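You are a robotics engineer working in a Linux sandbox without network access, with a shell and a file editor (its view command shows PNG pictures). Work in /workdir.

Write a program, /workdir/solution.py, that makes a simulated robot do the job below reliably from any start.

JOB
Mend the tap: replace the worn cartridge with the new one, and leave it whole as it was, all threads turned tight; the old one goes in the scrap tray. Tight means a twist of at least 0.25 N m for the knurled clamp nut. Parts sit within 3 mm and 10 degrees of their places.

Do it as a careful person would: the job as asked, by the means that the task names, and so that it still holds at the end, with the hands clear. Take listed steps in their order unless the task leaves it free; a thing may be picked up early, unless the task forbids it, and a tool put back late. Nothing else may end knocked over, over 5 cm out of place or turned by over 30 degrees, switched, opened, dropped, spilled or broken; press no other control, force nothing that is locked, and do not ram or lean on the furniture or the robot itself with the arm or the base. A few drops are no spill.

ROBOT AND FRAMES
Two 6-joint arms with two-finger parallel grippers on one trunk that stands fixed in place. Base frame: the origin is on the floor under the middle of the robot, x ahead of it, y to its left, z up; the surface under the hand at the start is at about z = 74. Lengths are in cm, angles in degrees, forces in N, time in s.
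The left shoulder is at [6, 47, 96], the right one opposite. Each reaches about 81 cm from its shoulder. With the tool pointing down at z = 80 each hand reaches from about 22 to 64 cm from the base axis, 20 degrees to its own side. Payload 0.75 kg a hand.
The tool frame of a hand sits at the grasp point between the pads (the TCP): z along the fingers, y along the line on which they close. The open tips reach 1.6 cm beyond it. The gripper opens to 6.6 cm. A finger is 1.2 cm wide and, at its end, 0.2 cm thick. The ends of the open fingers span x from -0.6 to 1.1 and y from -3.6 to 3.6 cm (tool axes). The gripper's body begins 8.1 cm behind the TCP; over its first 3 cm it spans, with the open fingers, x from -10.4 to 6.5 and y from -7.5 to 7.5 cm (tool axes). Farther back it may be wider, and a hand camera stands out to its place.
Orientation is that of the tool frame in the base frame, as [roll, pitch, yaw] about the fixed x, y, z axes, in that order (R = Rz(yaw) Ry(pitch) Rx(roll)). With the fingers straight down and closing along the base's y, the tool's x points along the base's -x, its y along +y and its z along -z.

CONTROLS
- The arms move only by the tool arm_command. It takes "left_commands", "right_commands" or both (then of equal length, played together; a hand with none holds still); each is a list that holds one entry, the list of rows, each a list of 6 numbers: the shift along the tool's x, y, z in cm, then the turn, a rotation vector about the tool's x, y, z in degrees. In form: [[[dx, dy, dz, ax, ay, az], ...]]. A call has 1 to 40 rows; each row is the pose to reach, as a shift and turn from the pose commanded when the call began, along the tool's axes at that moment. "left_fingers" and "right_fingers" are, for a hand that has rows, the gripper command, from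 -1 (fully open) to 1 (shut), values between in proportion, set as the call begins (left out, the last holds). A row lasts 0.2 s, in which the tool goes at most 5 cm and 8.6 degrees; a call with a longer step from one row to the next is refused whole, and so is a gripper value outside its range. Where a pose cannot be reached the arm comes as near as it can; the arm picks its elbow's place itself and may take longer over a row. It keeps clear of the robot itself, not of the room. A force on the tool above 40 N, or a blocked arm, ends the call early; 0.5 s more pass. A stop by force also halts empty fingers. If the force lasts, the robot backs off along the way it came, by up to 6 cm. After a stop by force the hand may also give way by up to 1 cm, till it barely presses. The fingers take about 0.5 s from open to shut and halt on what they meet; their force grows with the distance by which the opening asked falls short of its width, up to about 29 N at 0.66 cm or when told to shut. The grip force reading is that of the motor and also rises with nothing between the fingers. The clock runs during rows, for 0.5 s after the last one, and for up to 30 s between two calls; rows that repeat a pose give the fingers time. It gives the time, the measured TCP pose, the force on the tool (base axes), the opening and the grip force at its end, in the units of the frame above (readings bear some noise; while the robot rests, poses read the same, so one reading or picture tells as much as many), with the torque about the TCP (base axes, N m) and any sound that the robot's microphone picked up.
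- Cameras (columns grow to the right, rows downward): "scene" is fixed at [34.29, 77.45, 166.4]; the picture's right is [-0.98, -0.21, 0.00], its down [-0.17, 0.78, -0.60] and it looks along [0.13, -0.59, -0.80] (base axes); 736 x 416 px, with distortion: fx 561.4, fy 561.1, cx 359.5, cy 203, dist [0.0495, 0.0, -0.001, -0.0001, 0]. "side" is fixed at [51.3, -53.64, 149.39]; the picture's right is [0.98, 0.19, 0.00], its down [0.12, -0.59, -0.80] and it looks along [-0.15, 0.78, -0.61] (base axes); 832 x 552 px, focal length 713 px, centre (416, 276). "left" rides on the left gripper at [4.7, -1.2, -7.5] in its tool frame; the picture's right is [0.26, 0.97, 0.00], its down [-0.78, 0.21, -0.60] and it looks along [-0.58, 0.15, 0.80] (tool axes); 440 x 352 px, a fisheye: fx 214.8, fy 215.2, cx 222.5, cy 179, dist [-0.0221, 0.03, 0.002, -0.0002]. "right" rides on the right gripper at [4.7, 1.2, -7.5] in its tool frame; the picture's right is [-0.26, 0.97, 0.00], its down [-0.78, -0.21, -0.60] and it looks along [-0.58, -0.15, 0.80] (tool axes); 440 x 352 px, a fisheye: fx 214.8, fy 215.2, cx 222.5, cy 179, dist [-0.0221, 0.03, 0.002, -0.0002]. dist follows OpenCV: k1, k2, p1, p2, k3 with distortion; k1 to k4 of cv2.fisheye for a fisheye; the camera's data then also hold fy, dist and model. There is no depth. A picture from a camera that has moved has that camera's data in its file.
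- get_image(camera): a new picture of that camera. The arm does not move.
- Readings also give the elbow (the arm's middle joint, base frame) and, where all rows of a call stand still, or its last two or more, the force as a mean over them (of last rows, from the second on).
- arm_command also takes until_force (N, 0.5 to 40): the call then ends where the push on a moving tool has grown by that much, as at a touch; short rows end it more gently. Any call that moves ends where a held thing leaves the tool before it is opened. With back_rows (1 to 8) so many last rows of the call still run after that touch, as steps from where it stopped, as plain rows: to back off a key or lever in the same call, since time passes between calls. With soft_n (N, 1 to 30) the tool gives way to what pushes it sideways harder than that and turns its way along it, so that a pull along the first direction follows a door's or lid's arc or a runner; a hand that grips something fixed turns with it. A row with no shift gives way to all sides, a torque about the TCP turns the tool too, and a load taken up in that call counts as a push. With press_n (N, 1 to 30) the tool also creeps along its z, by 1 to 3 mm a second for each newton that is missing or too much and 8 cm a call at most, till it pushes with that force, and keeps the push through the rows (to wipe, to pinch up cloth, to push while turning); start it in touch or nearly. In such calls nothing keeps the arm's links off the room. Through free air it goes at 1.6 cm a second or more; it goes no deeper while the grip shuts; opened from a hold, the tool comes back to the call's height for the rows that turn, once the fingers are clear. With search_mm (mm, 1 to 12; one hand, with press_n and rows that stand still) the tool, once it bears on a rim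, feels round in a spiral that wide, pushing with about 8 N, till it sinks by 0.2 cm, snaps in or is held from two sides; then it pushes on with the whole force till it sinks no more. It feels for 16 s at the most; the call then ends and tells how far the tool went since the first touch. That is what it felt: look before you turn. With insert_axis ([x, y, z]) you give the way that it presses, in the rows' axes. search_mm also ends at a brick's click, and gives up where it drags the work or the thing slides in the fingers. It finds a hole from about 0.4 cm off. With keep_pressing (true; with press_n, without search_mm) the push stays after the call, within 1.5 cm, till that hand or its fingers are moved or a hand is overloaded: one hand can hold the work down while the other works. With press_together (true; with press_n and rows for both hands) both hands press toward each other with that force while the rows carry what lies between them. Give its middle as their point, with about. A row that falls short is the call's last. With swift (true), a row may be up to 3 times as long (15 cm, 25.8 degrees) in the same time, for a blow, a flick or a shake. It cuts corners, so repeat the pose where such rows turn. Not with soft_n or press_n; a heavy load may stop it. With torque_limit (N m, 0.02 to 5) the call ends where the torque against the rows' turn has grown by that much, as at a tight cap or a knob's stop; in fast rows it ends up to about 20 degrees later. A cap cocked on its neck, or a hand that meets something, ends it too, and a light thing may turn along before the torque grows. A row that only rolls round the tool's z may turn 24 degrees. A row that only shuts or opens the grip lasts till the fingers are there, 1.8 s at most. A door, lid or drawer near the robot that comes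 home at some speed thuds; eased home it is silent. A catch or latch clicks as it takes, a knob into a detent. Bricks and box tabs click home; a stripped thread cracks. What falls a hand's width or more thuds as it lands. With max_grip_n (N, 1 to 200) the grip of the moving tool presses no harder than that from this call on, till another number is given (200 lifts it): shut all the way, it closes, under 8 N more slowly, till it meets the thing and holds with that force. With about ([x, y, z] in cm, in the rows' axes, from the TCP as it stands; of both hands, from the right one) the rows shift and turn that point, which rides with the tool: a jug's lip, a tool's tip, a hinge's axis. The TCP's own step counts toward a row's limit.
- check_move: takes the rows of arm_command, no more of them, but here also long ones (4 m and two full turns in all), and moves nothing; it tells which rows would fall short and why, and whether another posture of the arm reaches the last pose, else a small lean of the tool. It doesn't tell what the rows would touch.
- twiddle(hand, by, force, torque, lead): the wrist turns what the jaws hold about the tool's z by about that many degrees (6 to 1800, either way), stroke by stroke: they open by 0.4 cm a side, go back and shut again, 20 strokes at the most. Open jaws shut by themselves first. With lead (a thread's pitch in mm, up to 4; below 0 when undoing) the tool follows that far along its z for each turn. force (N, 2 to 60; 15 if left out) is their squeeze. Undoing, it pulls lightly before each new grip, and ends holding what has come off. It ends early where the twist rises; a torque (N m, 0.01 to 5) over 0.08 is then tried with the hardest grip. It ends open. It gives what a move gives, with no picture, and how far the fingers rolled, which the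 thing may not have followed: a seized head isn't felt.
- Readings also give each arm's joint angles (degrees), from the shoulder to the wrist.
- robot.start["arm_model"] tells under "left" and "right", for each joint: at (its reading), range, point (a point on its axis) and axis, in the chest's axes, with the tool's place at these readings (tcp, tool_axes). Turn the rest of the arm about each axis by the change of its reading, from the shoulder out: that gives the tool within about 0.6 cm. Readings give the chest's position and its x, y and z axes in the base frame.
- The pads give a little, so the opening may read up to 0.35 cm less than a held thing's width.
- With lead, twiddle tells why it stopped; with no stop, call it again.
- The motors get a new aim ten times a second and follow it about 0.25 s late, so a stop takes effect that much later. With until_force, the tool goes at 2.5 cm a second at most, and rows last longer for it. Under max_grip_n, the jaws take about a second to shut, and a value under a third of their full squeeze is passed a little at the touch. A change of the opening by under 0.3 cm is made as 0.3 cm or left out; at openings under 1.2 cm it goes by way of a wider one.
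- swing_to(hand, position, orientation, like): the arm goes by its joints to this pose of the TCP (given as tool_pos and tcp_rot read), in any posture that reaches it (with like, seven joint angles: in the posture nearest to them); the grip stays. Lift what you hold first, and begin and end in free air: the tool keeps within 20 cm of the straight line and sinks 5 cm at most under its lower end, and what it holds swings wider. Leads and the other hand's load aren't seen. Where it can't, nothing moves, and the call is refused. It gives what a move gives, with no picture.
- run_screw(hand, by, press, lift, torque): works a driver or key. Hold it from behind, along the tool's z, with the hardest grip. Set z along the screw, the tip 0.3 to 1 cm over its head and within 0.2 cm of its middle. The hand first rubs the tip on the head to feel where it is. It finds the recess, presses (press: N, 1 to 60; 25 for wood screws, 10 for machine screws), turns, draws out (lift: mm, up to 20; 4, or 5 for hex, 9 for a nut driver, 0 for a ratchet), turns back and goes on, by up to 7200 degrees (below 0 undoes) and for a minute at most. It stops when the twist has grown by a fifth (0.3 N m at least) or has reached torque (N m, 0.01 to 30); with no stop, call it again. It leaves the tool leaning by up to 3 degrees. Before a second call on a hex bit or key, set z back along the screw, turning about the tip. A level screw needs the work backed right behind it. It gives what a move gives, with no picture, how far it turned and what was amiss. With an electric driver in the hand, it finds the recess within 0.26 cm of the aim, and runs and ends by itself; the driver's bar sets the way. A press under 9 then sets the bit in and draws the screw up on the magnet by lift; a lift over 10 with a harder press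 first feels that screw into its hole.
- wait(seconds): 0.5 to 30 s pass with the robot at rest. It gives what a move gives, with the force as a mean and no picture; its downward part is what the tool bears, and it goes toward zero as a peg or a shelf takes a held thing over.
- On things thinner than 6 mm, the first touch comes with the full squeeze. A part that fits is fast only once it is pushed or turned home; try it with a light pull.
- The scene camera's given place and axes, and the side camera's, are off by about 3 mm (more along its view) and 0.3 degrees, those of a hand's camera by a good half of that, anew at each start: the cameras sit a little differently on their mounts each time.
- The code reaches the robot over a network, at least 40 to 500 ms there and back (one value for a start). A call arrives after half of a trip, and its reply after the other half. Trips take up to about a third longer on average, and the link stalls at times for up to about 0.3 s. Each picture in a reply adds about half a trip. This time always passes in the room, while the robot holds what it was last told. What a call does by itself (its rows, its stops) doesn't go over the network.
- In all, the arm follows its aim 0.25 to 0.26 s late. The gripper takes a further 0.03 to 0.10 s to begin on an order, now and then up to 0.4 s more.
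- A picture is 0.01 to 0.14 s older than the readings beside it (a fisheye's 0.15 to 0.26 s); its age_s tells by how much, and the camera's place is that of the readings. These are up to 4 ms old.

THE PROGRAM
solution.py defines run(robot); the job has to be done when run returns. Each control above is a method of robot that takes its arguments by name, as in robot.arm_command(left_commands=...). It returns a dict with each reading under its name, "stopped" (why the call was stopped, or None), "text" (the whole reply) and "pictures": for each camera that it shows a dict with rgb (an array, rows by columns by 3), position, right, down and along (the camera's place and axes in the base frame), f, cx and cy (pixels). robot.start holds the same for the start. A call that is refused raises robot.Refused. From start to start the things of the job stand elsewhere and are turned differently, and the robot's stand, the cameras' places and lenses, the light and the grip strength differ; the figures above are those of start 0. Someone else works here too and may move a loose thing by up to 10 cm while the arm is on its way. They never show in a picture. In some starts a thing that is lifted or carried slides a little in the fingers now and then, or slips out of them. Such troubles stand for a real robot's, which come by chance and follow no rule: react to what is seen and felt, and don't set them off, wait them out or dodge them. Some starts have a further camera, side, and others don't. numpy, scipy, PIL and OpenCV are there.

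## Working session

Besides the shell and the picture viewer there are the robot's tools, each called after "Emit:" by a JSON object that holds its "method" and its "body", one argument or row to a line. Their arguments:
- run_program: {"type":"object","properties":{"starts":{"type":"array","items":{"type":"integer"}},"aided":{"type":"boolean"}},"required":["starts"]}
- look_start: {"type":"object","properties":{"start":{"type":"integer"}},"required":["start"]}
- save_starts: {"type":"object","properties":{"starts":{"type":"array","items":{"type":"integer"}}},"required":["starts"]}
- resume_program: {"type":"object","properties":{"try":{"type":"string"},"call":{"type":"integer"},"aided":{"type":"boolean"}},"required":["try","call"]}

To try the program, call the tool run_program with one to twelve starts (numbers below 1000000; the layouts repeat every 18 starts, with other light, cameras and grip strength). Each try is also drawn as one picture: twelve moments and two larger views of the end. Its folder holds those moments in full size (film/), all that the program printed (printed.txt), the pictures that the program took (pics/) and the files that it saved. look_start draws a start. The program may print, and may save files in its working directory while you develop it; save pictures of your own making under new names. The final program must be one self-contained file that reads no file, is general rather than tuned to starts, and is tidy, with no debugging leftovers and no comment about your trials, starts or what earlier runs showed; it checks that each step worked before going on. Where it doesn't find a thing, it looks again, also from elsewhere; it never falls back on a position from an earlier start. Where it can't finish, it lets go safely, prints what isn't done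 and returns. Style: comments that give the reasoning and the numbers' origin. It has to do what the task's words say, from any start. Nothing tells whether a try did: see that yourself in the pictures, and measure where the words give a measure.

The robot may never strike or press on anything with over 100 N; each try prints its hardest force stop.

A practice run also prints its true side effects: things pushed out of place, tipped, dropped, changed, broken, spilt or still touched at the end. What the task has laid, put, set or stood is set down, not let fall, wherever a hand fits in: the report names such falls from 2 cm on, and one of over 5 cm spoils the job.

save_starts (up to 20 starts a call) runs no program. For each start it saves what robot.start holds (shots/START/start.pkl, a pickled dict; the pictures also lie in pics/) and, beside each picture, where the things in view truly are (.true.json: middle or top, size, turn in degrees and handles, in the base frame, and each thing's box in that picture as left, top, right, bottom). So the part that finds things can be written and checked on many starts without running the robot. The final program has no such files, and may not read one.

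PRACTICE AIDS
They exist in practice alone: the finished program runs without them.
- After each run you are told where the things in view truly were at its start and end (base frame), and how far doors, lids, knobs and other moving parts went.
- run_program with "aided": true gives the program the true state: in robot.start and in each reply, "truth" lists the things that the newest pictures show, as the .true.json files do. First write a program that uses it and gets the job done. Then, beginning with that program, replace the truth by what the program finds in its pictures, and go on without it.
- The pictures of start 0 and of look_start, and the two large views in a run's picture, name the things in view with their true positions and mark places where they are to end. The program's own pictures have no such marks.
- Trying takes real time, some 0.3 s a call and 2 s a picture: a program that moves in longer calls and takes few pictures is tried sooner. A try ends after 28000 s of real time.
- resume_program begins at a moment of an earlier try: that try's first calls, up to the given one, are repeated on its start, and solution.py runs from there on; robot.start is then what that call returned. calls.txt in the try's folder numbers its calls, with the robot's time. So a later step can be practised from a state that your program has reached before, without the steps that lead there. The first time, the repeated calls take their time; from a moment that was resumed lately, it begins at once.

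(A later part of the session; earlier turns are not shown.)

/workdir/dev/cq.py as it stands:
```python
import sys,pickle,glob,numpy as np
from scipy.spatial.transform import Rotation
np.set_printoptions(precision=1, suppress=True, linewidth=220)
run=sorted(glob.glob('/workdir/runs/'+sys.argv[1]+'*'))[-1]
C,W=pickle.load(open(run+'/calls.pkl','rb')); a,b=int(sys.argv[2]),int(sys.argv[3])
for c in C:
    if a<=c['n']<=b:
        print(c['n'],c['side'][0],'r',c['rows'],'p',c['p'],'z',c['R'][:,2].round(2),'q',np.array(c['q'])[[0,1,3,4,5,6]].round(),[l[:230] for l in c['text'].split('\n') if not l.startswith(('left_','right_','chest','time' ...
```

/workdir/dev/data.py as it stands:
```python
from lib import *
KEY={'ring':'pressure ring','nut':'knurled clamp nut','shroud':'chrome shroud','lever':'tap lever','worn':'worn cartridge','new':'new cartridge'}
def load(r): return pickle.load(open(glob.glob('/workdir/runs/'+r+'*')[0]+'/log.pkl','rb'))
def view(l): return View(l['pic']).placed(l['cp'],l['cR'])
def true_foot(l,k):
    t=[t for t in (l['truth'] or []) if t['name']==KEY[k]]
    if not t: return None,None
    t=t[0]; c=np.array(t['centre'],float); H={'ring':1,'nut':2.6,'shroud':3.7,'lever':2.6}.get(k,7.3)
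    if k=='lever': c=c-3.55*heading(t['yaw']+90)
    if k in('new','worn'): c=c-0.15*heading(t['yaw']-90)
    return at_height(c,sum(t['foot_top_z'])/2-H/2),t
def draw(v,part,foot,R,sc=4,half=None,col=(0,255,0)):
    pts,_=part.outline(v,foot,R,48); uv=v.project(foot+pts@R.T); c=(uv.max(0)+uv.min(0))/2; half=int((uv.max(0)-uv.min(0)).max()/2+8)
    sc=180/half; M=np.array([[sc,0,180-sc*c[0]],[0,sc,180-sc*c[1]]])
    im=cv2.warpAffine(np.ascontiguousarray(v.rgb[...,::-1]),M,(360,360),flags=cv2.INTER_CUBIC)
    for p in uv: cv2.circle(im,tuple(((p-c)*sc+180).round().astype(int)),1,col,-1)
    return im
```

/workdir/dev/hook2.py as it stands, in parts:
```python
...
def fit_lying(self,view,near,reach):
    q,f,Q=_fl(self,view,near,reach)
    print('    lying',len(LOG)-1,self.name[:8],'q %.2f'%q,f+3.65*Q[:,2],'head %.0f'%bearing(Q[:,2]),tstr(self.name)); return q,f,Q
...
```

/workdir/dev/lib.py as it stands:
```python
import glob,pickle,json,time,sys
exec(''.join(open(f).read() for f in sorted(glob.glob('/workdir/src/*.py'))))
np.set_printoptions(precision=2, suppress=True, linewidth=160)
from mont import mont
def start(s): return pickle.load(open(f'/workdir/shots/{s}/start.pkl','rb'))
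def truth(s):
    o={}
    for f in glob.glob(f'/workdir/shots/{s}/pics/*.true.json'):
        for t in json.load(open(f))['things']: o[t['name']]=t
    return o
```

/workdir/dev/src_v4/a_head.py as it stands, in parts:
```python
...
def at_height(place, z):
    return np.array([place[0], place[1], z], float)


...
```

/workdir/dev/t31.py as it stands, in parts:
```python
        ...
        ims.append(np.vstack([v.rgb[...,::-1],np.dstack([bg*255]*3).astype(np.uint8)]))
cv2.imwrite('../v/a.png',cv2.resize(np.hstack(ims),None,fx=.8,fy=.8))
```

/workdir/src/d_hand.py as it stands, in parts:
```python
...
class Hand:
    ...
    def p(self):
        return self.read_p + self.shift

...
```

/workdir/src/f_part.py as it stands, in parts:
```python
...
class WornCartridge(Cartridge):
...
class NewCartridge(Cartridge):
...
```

Emit:
{"method": "run_program", "body": {
  "starts": [3,2,8,12,14,7],
  "aided": true
}}

```text
start 3: the program ran to its end; ended at 780 s after 379 calls; force stops 0; side effects: none; picture: runs/032_start3/film.png
truly, at the start (base frame, cm): new cartridge middle [60.7, 5.8, 77.6], turned 14.0 degrees; chrome shroud middle [49.0, 20.0, 87.0], turned -90.0 degrees; tap lever middle [52.6, 20.0, 90.2], turned -90.0 degrees; mixer scrap top [41.4, -5.4, 74.4], turned -24.0 degrees; scrap tray middle [41.4, -5.4, 75.2], turned -24.0 degrees
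truly, at the end (base frame, cm): new cartridge middle [37.6, 5.9, 75.8], turned -6.0 degrees; pressure ring middle [45.9, 46.9, 74.5], turned -150.0 degrees; knurled clamp nut middle [31.4, 34.6, 75.3], turned -91.0 degrees; chrome shroud middle [36.0, 44.6, 75.9], turned -152.0 degrees; tap lever middle [45.2, 36.7, 75.3], turned -91.0 degrees; worn cartridge middle [41.5, -5.8, 78.0], turned -113.0 degrees; mixer scrap top [41.4, -5.4, 74.4], turned -24.0 degrees
test loss of worn cartridge; trying again
the worn cartridge has fallen over; trying again
test loss of new cartridge; trying again
the new cartridge has fallen over; trying again
the new cartridge has fallen over; trying again
the new cartridge has fallen over; trying again
the new cartridge has fallen over; trying again
the new cartridge has fallen over; trying again
the new cartridge has fallen over; trying again
the new cartridge has fallen over; trying again
Stopped: the new cartridge could not be handled.  Not done: fitting the new cartridge, fitting the pressure ri

start 2: the program ran to its end; ended at 567 s after 240 calls; force stops 0; side effects: none; picture: runs/032_start2/film.png
truly, at the start (base frame, cm): new cartridge middle [37.0, 0.7, 77.6], turned 47.0 degrees; chrome shroud middle [49.0, 25.0, 87.0], turned -90.0 degrees; tap lever middle [52.6, 25.0, 90.2], turned -90.0 degrees; mixer scrap top [47.9, -2.5, 74.4], turned 76.0 degrees; scrap tray middle [47.9, -2.5, 75.2], turned 76.0 degrees
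truly, at the end (base frame, cm): new cartridge middle [37.0, 0.7, 77.6], turned 47.0 degrees; pressure ring middle [44.5, 53.4, 74.5], turned -147.0 degrees; knurled clamp nut middle [34.3, 49.2, 75.3], turned -65.0 degrees; chrome shroud middle [33.9, 37.1, 75.9], turned -173.0 degrees; tap lever middle [45.5, 43.2, 75.3], turned -92.0 degrees; worn cartridge middle [23.6, 12.6, 75.7], turned -111.0 degrees; mixer scrap top [47.9, -2.5, 74.4], turned 76.0 degrees
test loss of worn cartridge; trying again
the worn cartridge has fallen over; trying again
the worn cartridge has moved; trying again
Stopped: the worn cartridge is, or has to go, out of reach.  Not done: scrapping the worn cartridge, finding t

start 8: the program ran to its end; ended at 494 s after 227 calls; force stops 0; side effects: none; picture: runs/032_start8/film.png
truly, at the start (base frame, cm): new cartridge middle [35.1, -2.9, 77.6], turned -114.0 degrees; chrome shroud middle [49.0, 15.0, 87.0], turned -90.0 degrees; tap lever middle [52.6, 15.0, 90.2], turned -90.0 degrees; mixer scrap top [63.5, -9.2, 74.4], turned -120.0 degrees
truly, at the end (base frame, cm): new cartridge middle [35.1, -2.9, 77.6], turned -114.0 degrees; pressure ring middle [33.3, 23.0, 74.5], turned 174.0 degrees; knurled clamp nut middle [41.5, 43.1, 75.3], turned -67.0 degrees; chrome shroud middle [31.4, 33.0, 75.9], turned -171.0 degrees; tap lever middle [44.8, 33.2, 75.3], turned -89.0 degrees; worn cartridge middle [32.2, 10.9, 75.6], turned -98.0 degrees; mixer scrap top [63.5, -9.2, 74.4], turned -120.0 degrees
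test loss of worn cartridge; trying again
the worn cartridge has fallen over; trying again
the worn cartridge has moved; trying again
Stopped: the worn cartridge is, or has to go, out of reach.  Not done: scrapping the worn cartridge, finding t

start 12: the program ran to its end; ended at 667 s after 290 calls; force stops 0; side effects: none; picture: runs/032_start12/film.png
truly, at the start (base frame, cm): new cartridge middle [35.8, -1.0, 77.6], turned 3.0 degrees; chrome shroud middle [49.0, 25.0, 87.0], turned -90.0 degrees; tap lever middle [52.6, 25.0, 90.2], turned -90.0 degrees; mixer scrap top [53.5, 7.1, 74.4], turned -39.0 degrees; scrap tray middle [53.5, 7.1, 75.2], turned -39.0 degrees
truly, at the end (base frame, cm): new cartridge middle [35.8, -1.0, 77.6], turned 3.0 degrees; pressure ring middle [50.4, 52.6, 74.5], turned -142.0 degrees; knurled clamp nut middle [34.6, 34.6, 75.3], turned -112.0 degrees; chrome shroud middle [40.2, 53.0, 75.9], turned -143.0 degrees; tap lever middle [43.8, 42.6, 75.3], turned -90.0 degrees; worn cartridge middle [38.5, 8.7, 75.8], turned -5.0 degrees; mixer scrap top [53.5, 7.1, 74.4], turned -39.0 degrees
test loss of worn cartridge; trying again
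the worn cartridge has fallen over; trying again
the worn cartridge has fallen over; trying again
the worn cartridge has fallen over; trying again
the worn cartridge has moved; trying again
the worn cartridge has fallen over; trying again
the worn cartridge has fallen over; trying again
the worn cartridge has moved; trying again
Stopped: the worn cartridge could not be handled.  Not done: scrapping the worn cartridge, finding the notch,

start 14: the program ran to its end; ended at 334 s after 178 calls; force stops 0; side effects: none; picture: runs/032_start14/film.png
truly, at the start (base frame, cm): new cartridge middle [42.0, 5.2, 77.6], turned 106.0 degrees; chrome shroud middle [49.0, 20.0, 87.0], turned -90.0 degrees; tap lever middle [52.6, 20.0, 90.2], turned -90.0 degrees; mixer scrap top [56.3, 1.4, 74.4], turned -34.0 degrees; scrap tray middle [56.3, 1.4, 75.2], turned -34.0 degrees
truly, at the end (base frame, cm): new cartridge middle [42.0, 5.2, 77.6], turned 106.0 degrees; pressure ring middle [54.3, 48.3, 74.5], turned -147.0 degrees; chrome shroud middle [33.8, 44.3, 75.9], turned -154.0 degrees; tap lever middle [45.5, 38.3, 75.3], turned -90.0 degrees; worn cartridge middle [30.6, 4.1, 75.9], turned 160.0 degrees; mixer scrap top [56.3, 1.4, 74.4], turned -34.0 degrees; scrap tray middle [56.3, 1.4, 75.2], turned -34.0 degrees
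test loss of worn cartridge; trying again
Stopped: the left arm did not get through.  Not done: scrapping the worn cartridge, finding the notch, fitting

start 7: the program ran to its end; ended at 1273 s after 608 calls; force stops 0; side effects: none; picture: runs/032_start7/film.png
truly, at the start (base frame, cm): new cartridge middle [47.9, -4.9, 77.6], turned -100.0 degrees; chrome shroud middle [49.0, 15.0, 87.0], turned -90.0 degrees; tap lever middle [52.6, 15.0, 90.2], turned -90.0 degrees; mixer scrap top [51.0, -17.6, 74.4], turned -101.0 degrees; scrap tray middle [51.0, -17.6, 75.2], turned -101.0 degrees
truly, at the end (base frame, cm): new cartridge middle [48.9, 15.0, 86.9], turned -88.0 degrees; chrome shroud middle [49.0, 15.0, 87.0], turned -86.0 degrees; tap lever middle [52.6, 15.0, 90.2], turned -91.0 degrees; worn cartridge middle [51.3, -17.4, 78.0], turned 101.0 degrees; mixer scrap top [51.0, -17.6, 74.4], turned -101.0 degrees
test loss of worn cartridge; trying again
the new cartridge slipped; trying again
the new cartridge has fallen over; trying again
something was in the way to the new cartridge; trying again
test loss of new cartridge; trying again
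test loss of pressure ring; trying again
test loss of clamp nut; trying again
test loss of shroud; trying again
test loss of lever; trying again
The tap is mended, and the worn cartridge is in the scrap tray.
```

```bash
cd /workdir && f(){ echo "== $1"; awk "/$2/{p=1} p" runs/032_start$1/trace.txt | cut -c1-140 | sed 's/ wall .*//; s/tilt.*yaw [-0-9.]*//; s/| anch.*foot/foot/' | head -$3; }; f 3 "test loss of new" 40; f 2 "test loss" 30; f 8 "test loss" 30; f 12 "test loss" 50
```

```text
== 3
test loss of new cartridge; trying again
> recover new cartridge n 266 t 515
> pick_up new cartridge n 269 t 519
    fit 35 new cart q 0.00 [55.83  3.74 73.98] d [-1.4   0.06 -0.02]  T [53.4, -0.6] y-41 t90 z73.2
    lying 35 new cart q 0.81 [53.41  0.47 75.79] head -131 T [53.4, -0.6] y-41 t90 z73.2
the new cartridge has fallen over; trying again
> recover new cartridge n 273 t 526
> pick_up new cartridge n 275 t 531
> stand_up new cartridge n 275 t 531
> take_lying new cartridge n 275 t 531
    lying 36 new cart q 0.77 [53.44  0.4  75.76] head -131 T [53.4, -0.6] y-41 t90 z73.2
    lying 37 new cart q 0.77 [53.44  0.43 75.77] head -131 T [53.4, -0.6] y-41 t90 z73.2
    press 3   5s d [ 0.   -0.07 -2.7 ] F [-0.4  0.8  7. ] foot [37.68  3.45 75.88] w 2.0
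> take_lying new cartridge n 304 t 587
    lying 38 new cart q 0.75 [39.27  7.18 75.75] head 89 T [38.9, 6.1] y179 t90 z73.6
    lying 39 new cart q 0.00 [39.18  6.55 75.81] head 179 T [46.7, 4.2] y-12 t90 z73.4
> seek new cartridge n 310 t 602
    fit 40 new cart q 0.00 [41.9  -4.99 74.02] d [ 0.29 -5.34  0.02]  T [46.7, 4.2] y-12 t90 z73.4
    lying 40 new cart q 0.82 [47.06  5.19 75.82] head 76 T [46.7, 4.2] y-12 t90 z73.4
the new cartridge has fallen over; trying again
> recover new cartridge n 314 t 611
> pick_up new cartridge n 315 t 617
> stand_up new cartridge n 315 t 617
> take_lying new cartridge n 315 t 617
    lying 41 new cart q 0.74 [47.03  5.21 75.66] head 77 T [46.7, 4.2] y-12 t90 z73.4
    lying 42 new cart q 0.71 [47.03  5.2  75.66] head 77 T [46.7, 4.2] y-12 t90 z73.4
    press 3   5s d [ 0.06 -0.09 -2.92] F [-0.3  1.1  8.5] foot [37.87  3.36 75.63] w 2.0
> take_lying new cartridge n 339 t 661
    lying 43 new cart q 0.54 [37.91  6.97 75.84] head 76 T [37.6, 5.9] y-6 t90 z73.4
> seek new cartridge n 344 t 672
    fit 44 new cart q 0.00 [41.89 -4.93 74.02] d [ 1.66 -5.06  0.02]  T [37.6, 5.9] y-6 t90 z73.4
    lying 44 new cart q 0.72 [37.98  6.96 75.89] head 84 T [37.6, 5.9] y-6 t90 z73.4
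the new cartridge has fallen over; trying again
> recover new cartridge n 348 t 684
> pick_up new cartridge n 349 t 690
> stand_up new cartridge n 349 t 690
> take_lying new cartridge n 349 t 690
    lying 45 new cart q 0.56 [37.91  6.86 75.65] head 87 T [37.6, 5.9] y-6 t90 z73.4
> seek new cartridge n 352 t 696
    fit 46 new cart q 0.00 [41.92 -5.02 74.01] d [ 1.98 -5.11  0.01]  T [37.6, 5.9] y-6 t90 z73.4
== 2
test loss of worn cartridge; trying again
> recover worn cartridge n 172 t 344
> scrap worn cartridge n 174 t 346
> pick_up worn cartridge n 174 t 346
    fit 23 worn car q 0.39 [25.29 11.87 74.  ] d [-2.01  0.94 -0.  ]  T [23.6, 12.6] y-111 t90 z73.7
    lying 23 worn car q 0.49 [24.49 12.55 75.85] head -18 T [23.6, 12.6] y-111 t90 z73.7
    fit 23 worn car q 0.42 [26.14 10.51 74.02] d [-1.17 -0.42  0.02]  T [23.6, 12.6] y-111 t90 z73.7
    lying 23 worn car q 0.42 [36.7   3.53 75.82] head 59 T [23.6, 12.6] y-111 t90 z73.7
> seek worn cartridge n 178 t 354
    fit 24 worn car q 0.62 [37.56  0.72 74.01] d [ 7.48 -6.79  0.01]  T [23.6, 12.6] y-111 t90 z73.7
    lying 24 worn car q 0.56 [38.13  3.15 75.88] head 45 T [23.6, 12.6] y-111 t90 z73.7
    fit 25 worn car q 0.58 [37.48  0.7  74.01] d [ 7.4  -6.81  0.01]  T [23.6, 12.6] y-111 t90 z73.7
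    lying 25 worn car q 0.57 [25.68 12.04 75.75] head 164 T [23.6, 12.6] y-111 t90 z73.7
    fit 26 worn car q 0.00 [37.04  1.25 74.  ] d [ 7.43  7.99 -0.  ]  T [23.6, 12.6] y-111 t90 z73.7
    lying 26 worn car q 0.57 [39.03  1.25 75.85] head 1 T [23.6, 12.6] y-111 t90 z73.7
    fit 27 worn car q 0.33 [22.3  19.28 74.  ] d [-8.52 -2.82 -0.  ]  T [23.6, 12.6] y-111 t90 z73.7
    lying 27 worn car q 0.52 [23.1  10.39 75.92] head -107 T [23.6, 12.6] y-111 t90 z73.7
    fit 28 worn car q 0.00 [37.03  1.23 74.  ] d [-4.99 -6.77  0.  ]  T [23.6, 12.6] y-111 t90 z73.7
    lying 28 worn car q 0.46 [34.81  2.55 75.89] head 179 T [23.6, 12.6] y-111 t90 z73.7
    fit 29 worn car q 0.50 [37.81  1.26 74.01] d [8.2  7.99 0.01]  T [23.6, 12.6] y-111 t90 z73.7
    lying 29 worn car q 0.46 [37.34  3.25 75.82] head 88 T [23.6, 12.6] y-111 t90 z73.7
    fit 30 worn car q 0.56 [25.91 15.58 74.  ] d [-4.92 -6.52 -0.  ]  T [23.6, 12.6] y-111 t90 z73.7
    lying 30 worn car q 0.52 [25.62 10.72 75.68] head -104 T [23.6, 12.6] y-111 t90 z73.7
    fit 31 worn car q 0.41 [24.29 13.56 74.  ] d [-1.62 -2.02  0.  ]  T [23.6, 12.6] y-111 t90 z73.7
    lying 31 worn car q 0.67 [27.46 11.53 75.79] head -20 T [23.6, 12.6] y-111 t90 z73.7
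the worn cartridge has fallen over; trying again
> recover worn cartridge n 197 t 428
> scrap worn cartridge n 199 t 432
> pick_up worn cartridge n 199 t 432
> stand_up worn cartridge n 199 t 432
== 8
test loss of worn cartridge; trying again
> recover worn cartridge n 167 t 314
> scrap worn cartridge n 169 t 317
> pick_up worn cartridge n 169 t 317
    fit 23 worn car q 0.34 [31.15 11.18 74.  ] d [-1.55  1.66  0.  ]  T [29.3, 13.1] y-145 t90 z73.1
    lying 23 worn car q 0.45 [30.04 13.98 75.79] head 125 T [29.3, 13.1] y-145 t90 z73.1
    fit 23 worn car q 0.44 [32.81 18.13 73.99] d [ 0.11  8.61 -0.01]  T [29.3, 13.1] y-145 t90 z73.1
    lying 23 worn car q 0.59 [33.76 21.71 75.66] head 90 T [29.3, 13.1] y-145 t90 z73.1
> seek worn cartridge n 173 t 324
    fit 24 worn car q 0.00 [36.07 -1.9  74.  ] d [ 1.05 -8.16  0.  ]  T [29.3, 13.1] y-145 t90 z73.1
    lying 24 worn car q 0.80 [30.02 14.12 75.86] head 125 T [29.3, 13.1] y-145 t90 z73.1
the worn cartridge has fallen over; trying again
> recover worn cartridge n 177 t 349
> scrap worn cartridge n 178 t 353
> pick_up worn cartridge n 178 t 353
> stand_up worn cartridge n 178 t 353
> take_lying worn cartridge n 178 t 353
    lying 25 worn car q 0.79 [30.01 14.13 75.82] head 125 T [29.3, 13.1] y-145 t90 z73.1
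    lying 26 worn car q 0.78 [30.05 14.09 75.76] head 125 T [29.3, 13.1] y-145 t90 z73.1
    press 3   4s d [ 0.02 -0.04 -2.54] F [-0.8 -1.1  5.7] foot [36.6  11.22 75.8 ] w 2.05
> take_lying worn cartridge n 200 t 391
    lying 27 worn car q 0.49 [32.94 12.06 75.97] head 167 T [32.2, 10.9] y-98 t90 z73.1
> seek worn cartridge n 205 t 401
    fit 28 worn car q 0.59 [34.36 12.47 73.99] d [-4.84  4.28 -0.01]  T [32.2, 10.9] y-98 t90 z73.1
    lying 28 worn car q 0.46 [33.96 21.14 75.67] head -90 T [32.2, 10.9] y-98 t90 z73.1
the worn cartridge has moved; trying again
> recover worn cartridge n 209 t 413
> scrap worn cartridge n 210 t 417
> pick_up worn cartridge n 210 t 417
    fit 29 worn car q 0.23 [34.09 14.36 74.01] d [-0.27  1.89  0.01]  T [32.2, 10.9] y-98 t90 z73.1
== 12
test loss of worn cartridge; trying again
> recover worn cartridge n 162 t 309
> scrap worn cartridge n 164 t 312
> pick_up worn cartridge n 164 t 312
    fit 23 worn car q 0.42 [35.88  7.93 73.99] d [-1.86  0.03 -0.01]  T [34.1, 5.5] y125 t90 z73.3
    lying 23 worn car q 0.77 [33.93  5.31 75.98] head -146 T [34.1, 5.5] y125 t90 z73.3
the worn cartridge has fallen over; trying again
> recover worn cartridge n 168 t 319
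> scrap worn cartridge n 170 t 323
> pick_up worn cartridge n 170 t 323
> stand_up worn cartridge n 170 t 323
> take_lying worn cartridge n 170 t 323
    lying 24 worn car q 0.69 [37.3   7.58 75.74] head 35 T [34.1, 5.5] y125 t90 z73.3
    lying 25 worn car q 0.53 [37.35  7.49 75.73] head 33 T [34.1, 5.5] y125 t90 z73.3
> seek worn cartridge n 179 t 347
    fit 26 worn car q 0.40 [36.01 -1.79 74.  ] d [-0.54 -3.99  0.  ]  T [34.1, 5.5] y125 t90 z73.3
    lying 26 worn car q 0.51 [33.72 -1.68 75.74] head -165 T [34.1, 5.5] y125 t90 z73.3
    fit 27 worn car q 0.00 [35.71 -1.03 74.02] d [ 5.84 -3.    0.02]  T [34.1, 5.5] y125 t90 z73.3
    lying 27 worn car q 0.81 [34.04  5.28 75.88] head -145 T [34.1, 5.5] y125 t90 z73.3
the worn cartridge has fallen over; trying again
> recover worn cartridge n 184 t 361
> scrap worn cartridge n 185 t 365
> pick_up worn cartridge n 185 t 365
> stand_up worn cartridge n 185 t 365
> take_lying worn cartridge n 185 t 365
    lying 28 worn car q 0.67 [37.29  7.58 75.75] head 35 T [34.1, 5.5] y125 t90 z73.3
    lying 29 worn car q 0.49 [37.34  7.53 75.73] head 34 T [34.1, 5.5] y125 t90 z73.3
> seek worn cartridge n 194 t 386
    fit 30 worn car q 0.42 [36.02 -1.66 74.01] d [-0.52 -3.86  0.01]  T [34.1, 5.5] y125 t90 z73.3
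    lying 30 worn car q 0.74 [34.01  5.26 75.93] head -146 T [34.1, 5.5] y125 t90 z73.3
the worn cartridge has fallen over; trying again
> recover worn cartridge n 197 t 395
> scrap worn cartridge n 198 t 399
> pick_up worn cartridge n 198 t 399
> stand_up worn cartridge n 198 t 399
> take_lying worn cartridge n 198 t 399
    lying 31 worn car q 0.84 [34.03  5.31 75.75] head -145 T [34.1, 5.5] y125 t90 z73.3
    lying 32 worn car q 0.77 [34.01  5.3  75.8 ] head -145 T [34.1, 5.5] y125 t90 z73.3
    press 3   5s d [ 0.11 -0.11 -2.75] F [-1.3  1.2  9.1] foot [37.8   5.18 75.86] w 2.0
> take_lying worn cartridge n 221 t 444
    lying 33 worn car q 0.57 [38.14  8.68 75.86] head 88 T [38.5, 8.7] y-5 t90 z73.3
> seek worn cartridge n 226 t 454
    fit 34 worn car q 0.49 [38.14  7.04 74.  ] d [-2.09  5.04 -0.  ]  T [38.5, 8.7] y-5 t90 z73.3
    lying 34 worn car q 0.51 [36.61  8.94 75.57] head 178 T [38.5, 8.7] y-5 t90 z73.3
    fit 35 worn car q 0.00 [35.7  -1.02 74.01] d [ 5.84 -2.66  0.01]  T [38.5, 8.7] y-5 t90 z73.3
    lying 35 worn car q 0.46 [35.17  0.31 75.64] head 120 T [38.5, 8.7] y-5 t90 z73.3
    fit 36 worn car q 0.00 [35.68 -0.96 74.  ] d [-4.68  4.78  0.  ]  T [38.5, 8.7] y-5 t90 z73.3
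    lying 36 worn car q 0.51 [35.58  1.34 75.57] head 93 T [38.5, 8.7] y-5 t90 z73.3
    fit 37 worn car q 0.50 [50.36 25.23 74.01] d [9.55 8.68 0.01]  T [38.5, 8.7] y-5 t90 z73.3
    lying 37 worn car q 0.61 [54.98 18.51 75.51] head -90 T [38.5, 8.7] y-5 t90 z73.3
```

```bash
cd /workdir && python3 dev/cq.py 032_start14 168 180 | cut -c1-300 | sed 's/"[a-z]* joints allow[^"]*"//';  awk "/new cartridge slipped/{p=1} p" runs/032_start7/trace.txt | cut -c1-140 | sed 's/ wall .*//; s/tilt.*yaw [-0-9.]*//; s/| anch.*foot/foot/' | head -48
```

```text
168 l r 2 p [33.6 12.1 79.7] z [ 0.5 -0.2 -0.8] q [ 61.  25. 120. -68.  22. 102.] []
169 l r 5 p [33.3 12.6 83.3] z [ 0.5 -0.2 -0.8] q [ 61.  19. 119. -52.  26.  84.] []
170 l r 3 p [33.1 12.8 85.3] z [ 0.5 -0.2 -0.8] q [ 61.  15. 120. -50.  27.  82.] []
171 l r 12 p [33.2 12.7 85.9] z [ 0.3 -0.8 -0.5] q [ 39.  19. 136. -45. -42.  88.] []
172 l r 2 p [33.2 12.7 85.8] z [ 0.3 -0.8 -0.5] q [ 39.  19. 136. -45. -43.  88.] []
173 l r 2 p [33.2 12.8 85.8] z [ 0.3 -0.8 -0.5] q [ 39.  19. 136. -45. -43.  88.] []
174 l r 5 p [32.9 13.  89.8] z [ 0.3 -0.8 -0.5] q [ 39.  10. 136. -55. -36. 101.] []
175 l r 6 p [32.4 13.3 96.4] z [ 0.3 -0.8 -0.5] q [ 39.  -2. 134. -77. -30. 127.] []
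176 l r 12 p [32.1 11.8 96.2] z [ 0.3 -0.7 -0.7] q [  48.   -3.  126. -132.  -16.  175.] ['left hand out of reach, approached as far as the arm can: row 5 (row 5: joint 6 at its end (1 is at the shoulder); short by 0.4 cm and 4.0 degrees)', "left joints allow a turn about the tool's z of: [350.0, 0.
177 l r 8 p [32.2 11.7 96. ] z [ 0.3 -0.7 -0.7] q [  49.   -2.  126. -134.  -15.  176.] ['left hand out of reach, approached as far as the arm can: row 2 (row 2: joint 6 at its end (1 is at the shoulder); short by 1.3 cm and 5.0 degrees)', "left joints allow a turn about the tool's z of: [350.0, 0.0
178 l r 26 p [32.3 12.7 95.9] z [ 0.3 -0.7 -0.7] q [  47.   -3.  127. -133.  -17.  174.] ['left hand out of reach, approached as far as the arm can: row 4 (row 4: joint 6 at its end (1 is at the shoulder); short by 1.0 cm and 2.0 degrees)', "left joints allow a turn about the tool's z of: [350.0, 0.
the new cartridge slipped; trying again
> recover new cartridge n 216 t 487
> pick_up new cartridge n 218 t 491
    fit 30 new cart q 0.00 [45.   -3.61 73.99] d [-1.84  1.76 -0.01]  T [41.2, -15.8] y-88 t90 z73.1
    lying 30 new cart q 0.00 [48.53 -9.03 75.57] head -178 T [41.2, -15.8] y-88 t90 z73.1
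    fit 30 new cart q 0.00 [48.93  4.46 74.  ] d [ 2.08  9.83 -0.  ]  T [41.2, -15.8] y-88 t90 z73.1
    lying 30 new cart q 0.00 [ 51.86 -19.41  75.84] head -59 T [41.2, -15.8] y-88 t90 z73.1
> seek new cartridge n 220 t 492
    fit 31 new cart q 0.39 [ 39.69 -15.16  74.  ] d [ -8.2  -10.86  -0.  ]  T [41.2, -15.8] y-88 t90 z73.1
    lying 31 new cart q 0.00 [ 49.11 -18.84  75.7 ] head -136 T [41.2, -15.8] y-88 t90 z73.1
    fit 32 new cart q 0.00 [34.04  3.03 74.  ] d [-3.08  5.11  0.  ]  T [41.2, -15.8] y-88 t90 z73.1
    lying 32 new cart q 0.77 [ 40.8  -15.9   75.76] head -178 T [41.2, -15.8] y-88 t90 z73.1
the new cartridge has fallen over; trying again
> recover new cartridge n 225 t 510
> pick_up new cartridge n 226 t 516
> stand_up new cartridge n 226 t 516
> take_lying new cartridge n 226 t 516
    lying 33 new cart q 0.81 [ 40.81 -15.93  75.72] head -178 T [41.2, -15.8] y-88 t90 z73.1
    lying 34 new cart q 0.75 [ 40.8  -15.93  75.73] head -178 T [41.2, -15.8] y-88 t90 z73.1
    press 3   5s d [ 0.05  0.09 -2.97] F [-1.7 -2.3  9.5] foot [36.47  1.44 75.77] w 2.0
> take_lying new cartridge n 248 t 564
    lying 35 new cart q 0.86 [33.07  0.61 75.78] head -166 T [33.5, 0.8] y-76 t90 z73.1
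    lying 36 new cart q 0.84 [33.09  0.63 75.74] head -166 T [33.5, 0.8] y-76 t90 z73.1
something was in the way to the new cartridge; trying again
> recover new cartridge n 277 t 610
> pick_up new cartridge n 279 t 613
> stand_up new cartridge n 279 t 613
> take_lying new cartridge n 279 t 613
    lying 37 new cart q 0.80 [33.09  0.67 75.7 ] head -166 T [33.5, 0.8] y-76 t90 z73.1
    lying 38 new cart q 0.78 [33.07  0.66 75.73] head -166 T [33.5, 0.8] y-76 t90 z73.1
    press 3   5s d [ 0.08 -0.01 -2.84] F [-2.2  2.9  8.6] foot [40.53  3.14 75.73] w 2.0
> take_lying new cartridge n 304 t 677
    lying 39 new cart q 0.88 [36.99  3.82 75.81] head 168 T [37.4, 4.0] y-102 t90 z73.1
    lying 40 new cart q 0.80 [37.    3.78 75.8 ] head 168 T [37.4, 4.0] y-102 t90 z73.1
    press 3   5s d [-0.04  0.06 -3.3 ] F [-3.   5.1  8. ] foot [36.1   4.07 73.97] w 2.0
> read_lug n 329 t 731
    fit 41 new cart q 0.66 [36.5   4.34 73.98] d [ 0.4   0.27 -0.02]  T [37.0, 4.7] y125 t0 z74.0
    lying 41 new cart q 0.00 [36.05  2.43 75.78] head -104 T [37.0, 4.7] y125 t0 z74.0
    mark 34.9 clarity 43.4
    fit 42 new cart q 0.66 [36.53  4.34 74.01] d [ 0.03 -0.    0.01]  T [37.0, 4.7] y125 t0 z74.0
    lying 42 new cart q 0.00 [34.61  5.3  75.73] head 165 T [37.0, 4.7] y125 t0 z74.0
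    fit 43 new cart q 0.66 [36.52  4.34 74.05] d [-0.01  0.    0.04]  T [37.0, 4.7] y125 t0 z74.0
    grip left 0 calls 7 w 2.05 j6 -36 held [0.04 0.02 5.61] F [-3.3  4.4  1.6]
test loss of new cartridge; trying again
> recover new cartridge n 349 t 773
> pick_up new cartridge n 351 t 776
> read_lug n 351 t 776
    fit 44 new cart q 0.62 [37.72  2.7  73.99] d [ 0.25  0.99 -0.01]  T [37.9, 3.1] y-123 t0 z74.0
```

```bash
cd /workdir/dev && cat > t34.py <<'EOF'
from data import *
def tl(l,key):
    t=[t for t in l['truth'] if t['name']==KEY[key]][0]; return t
ims=[]
for r,key,idx in (('032_start3','new',(38,39,43,45)),('032_start2','worn',(23,25,31)),('032_start8','worn',(23,27,28)),('032_start12','worn',(24,25,33,34,26))):
    L=load(r); p=NewCartridge() if key=='new' else WornCartridge(); p.foot=np.zeros(3)
    for i in idx:
        v=view(L[i]); c=at_height(tl(L[i],key)['centre'],74)
        q,f,R=p.fit_lying(v,c,4); im=draw(v,p,f,R); cv2.putText(im,'%s %d %.2f'%(r[9:],i,q),(5,20),0,.7,(255,255,255),2); ims.append(im)
cv2.imwrite('../v/a.png',np.vstack([np.hstack(ims[i:i+5]) for i in (0,5,10)]))
EOF
python3 t34.py
```

```text
(no output)
```

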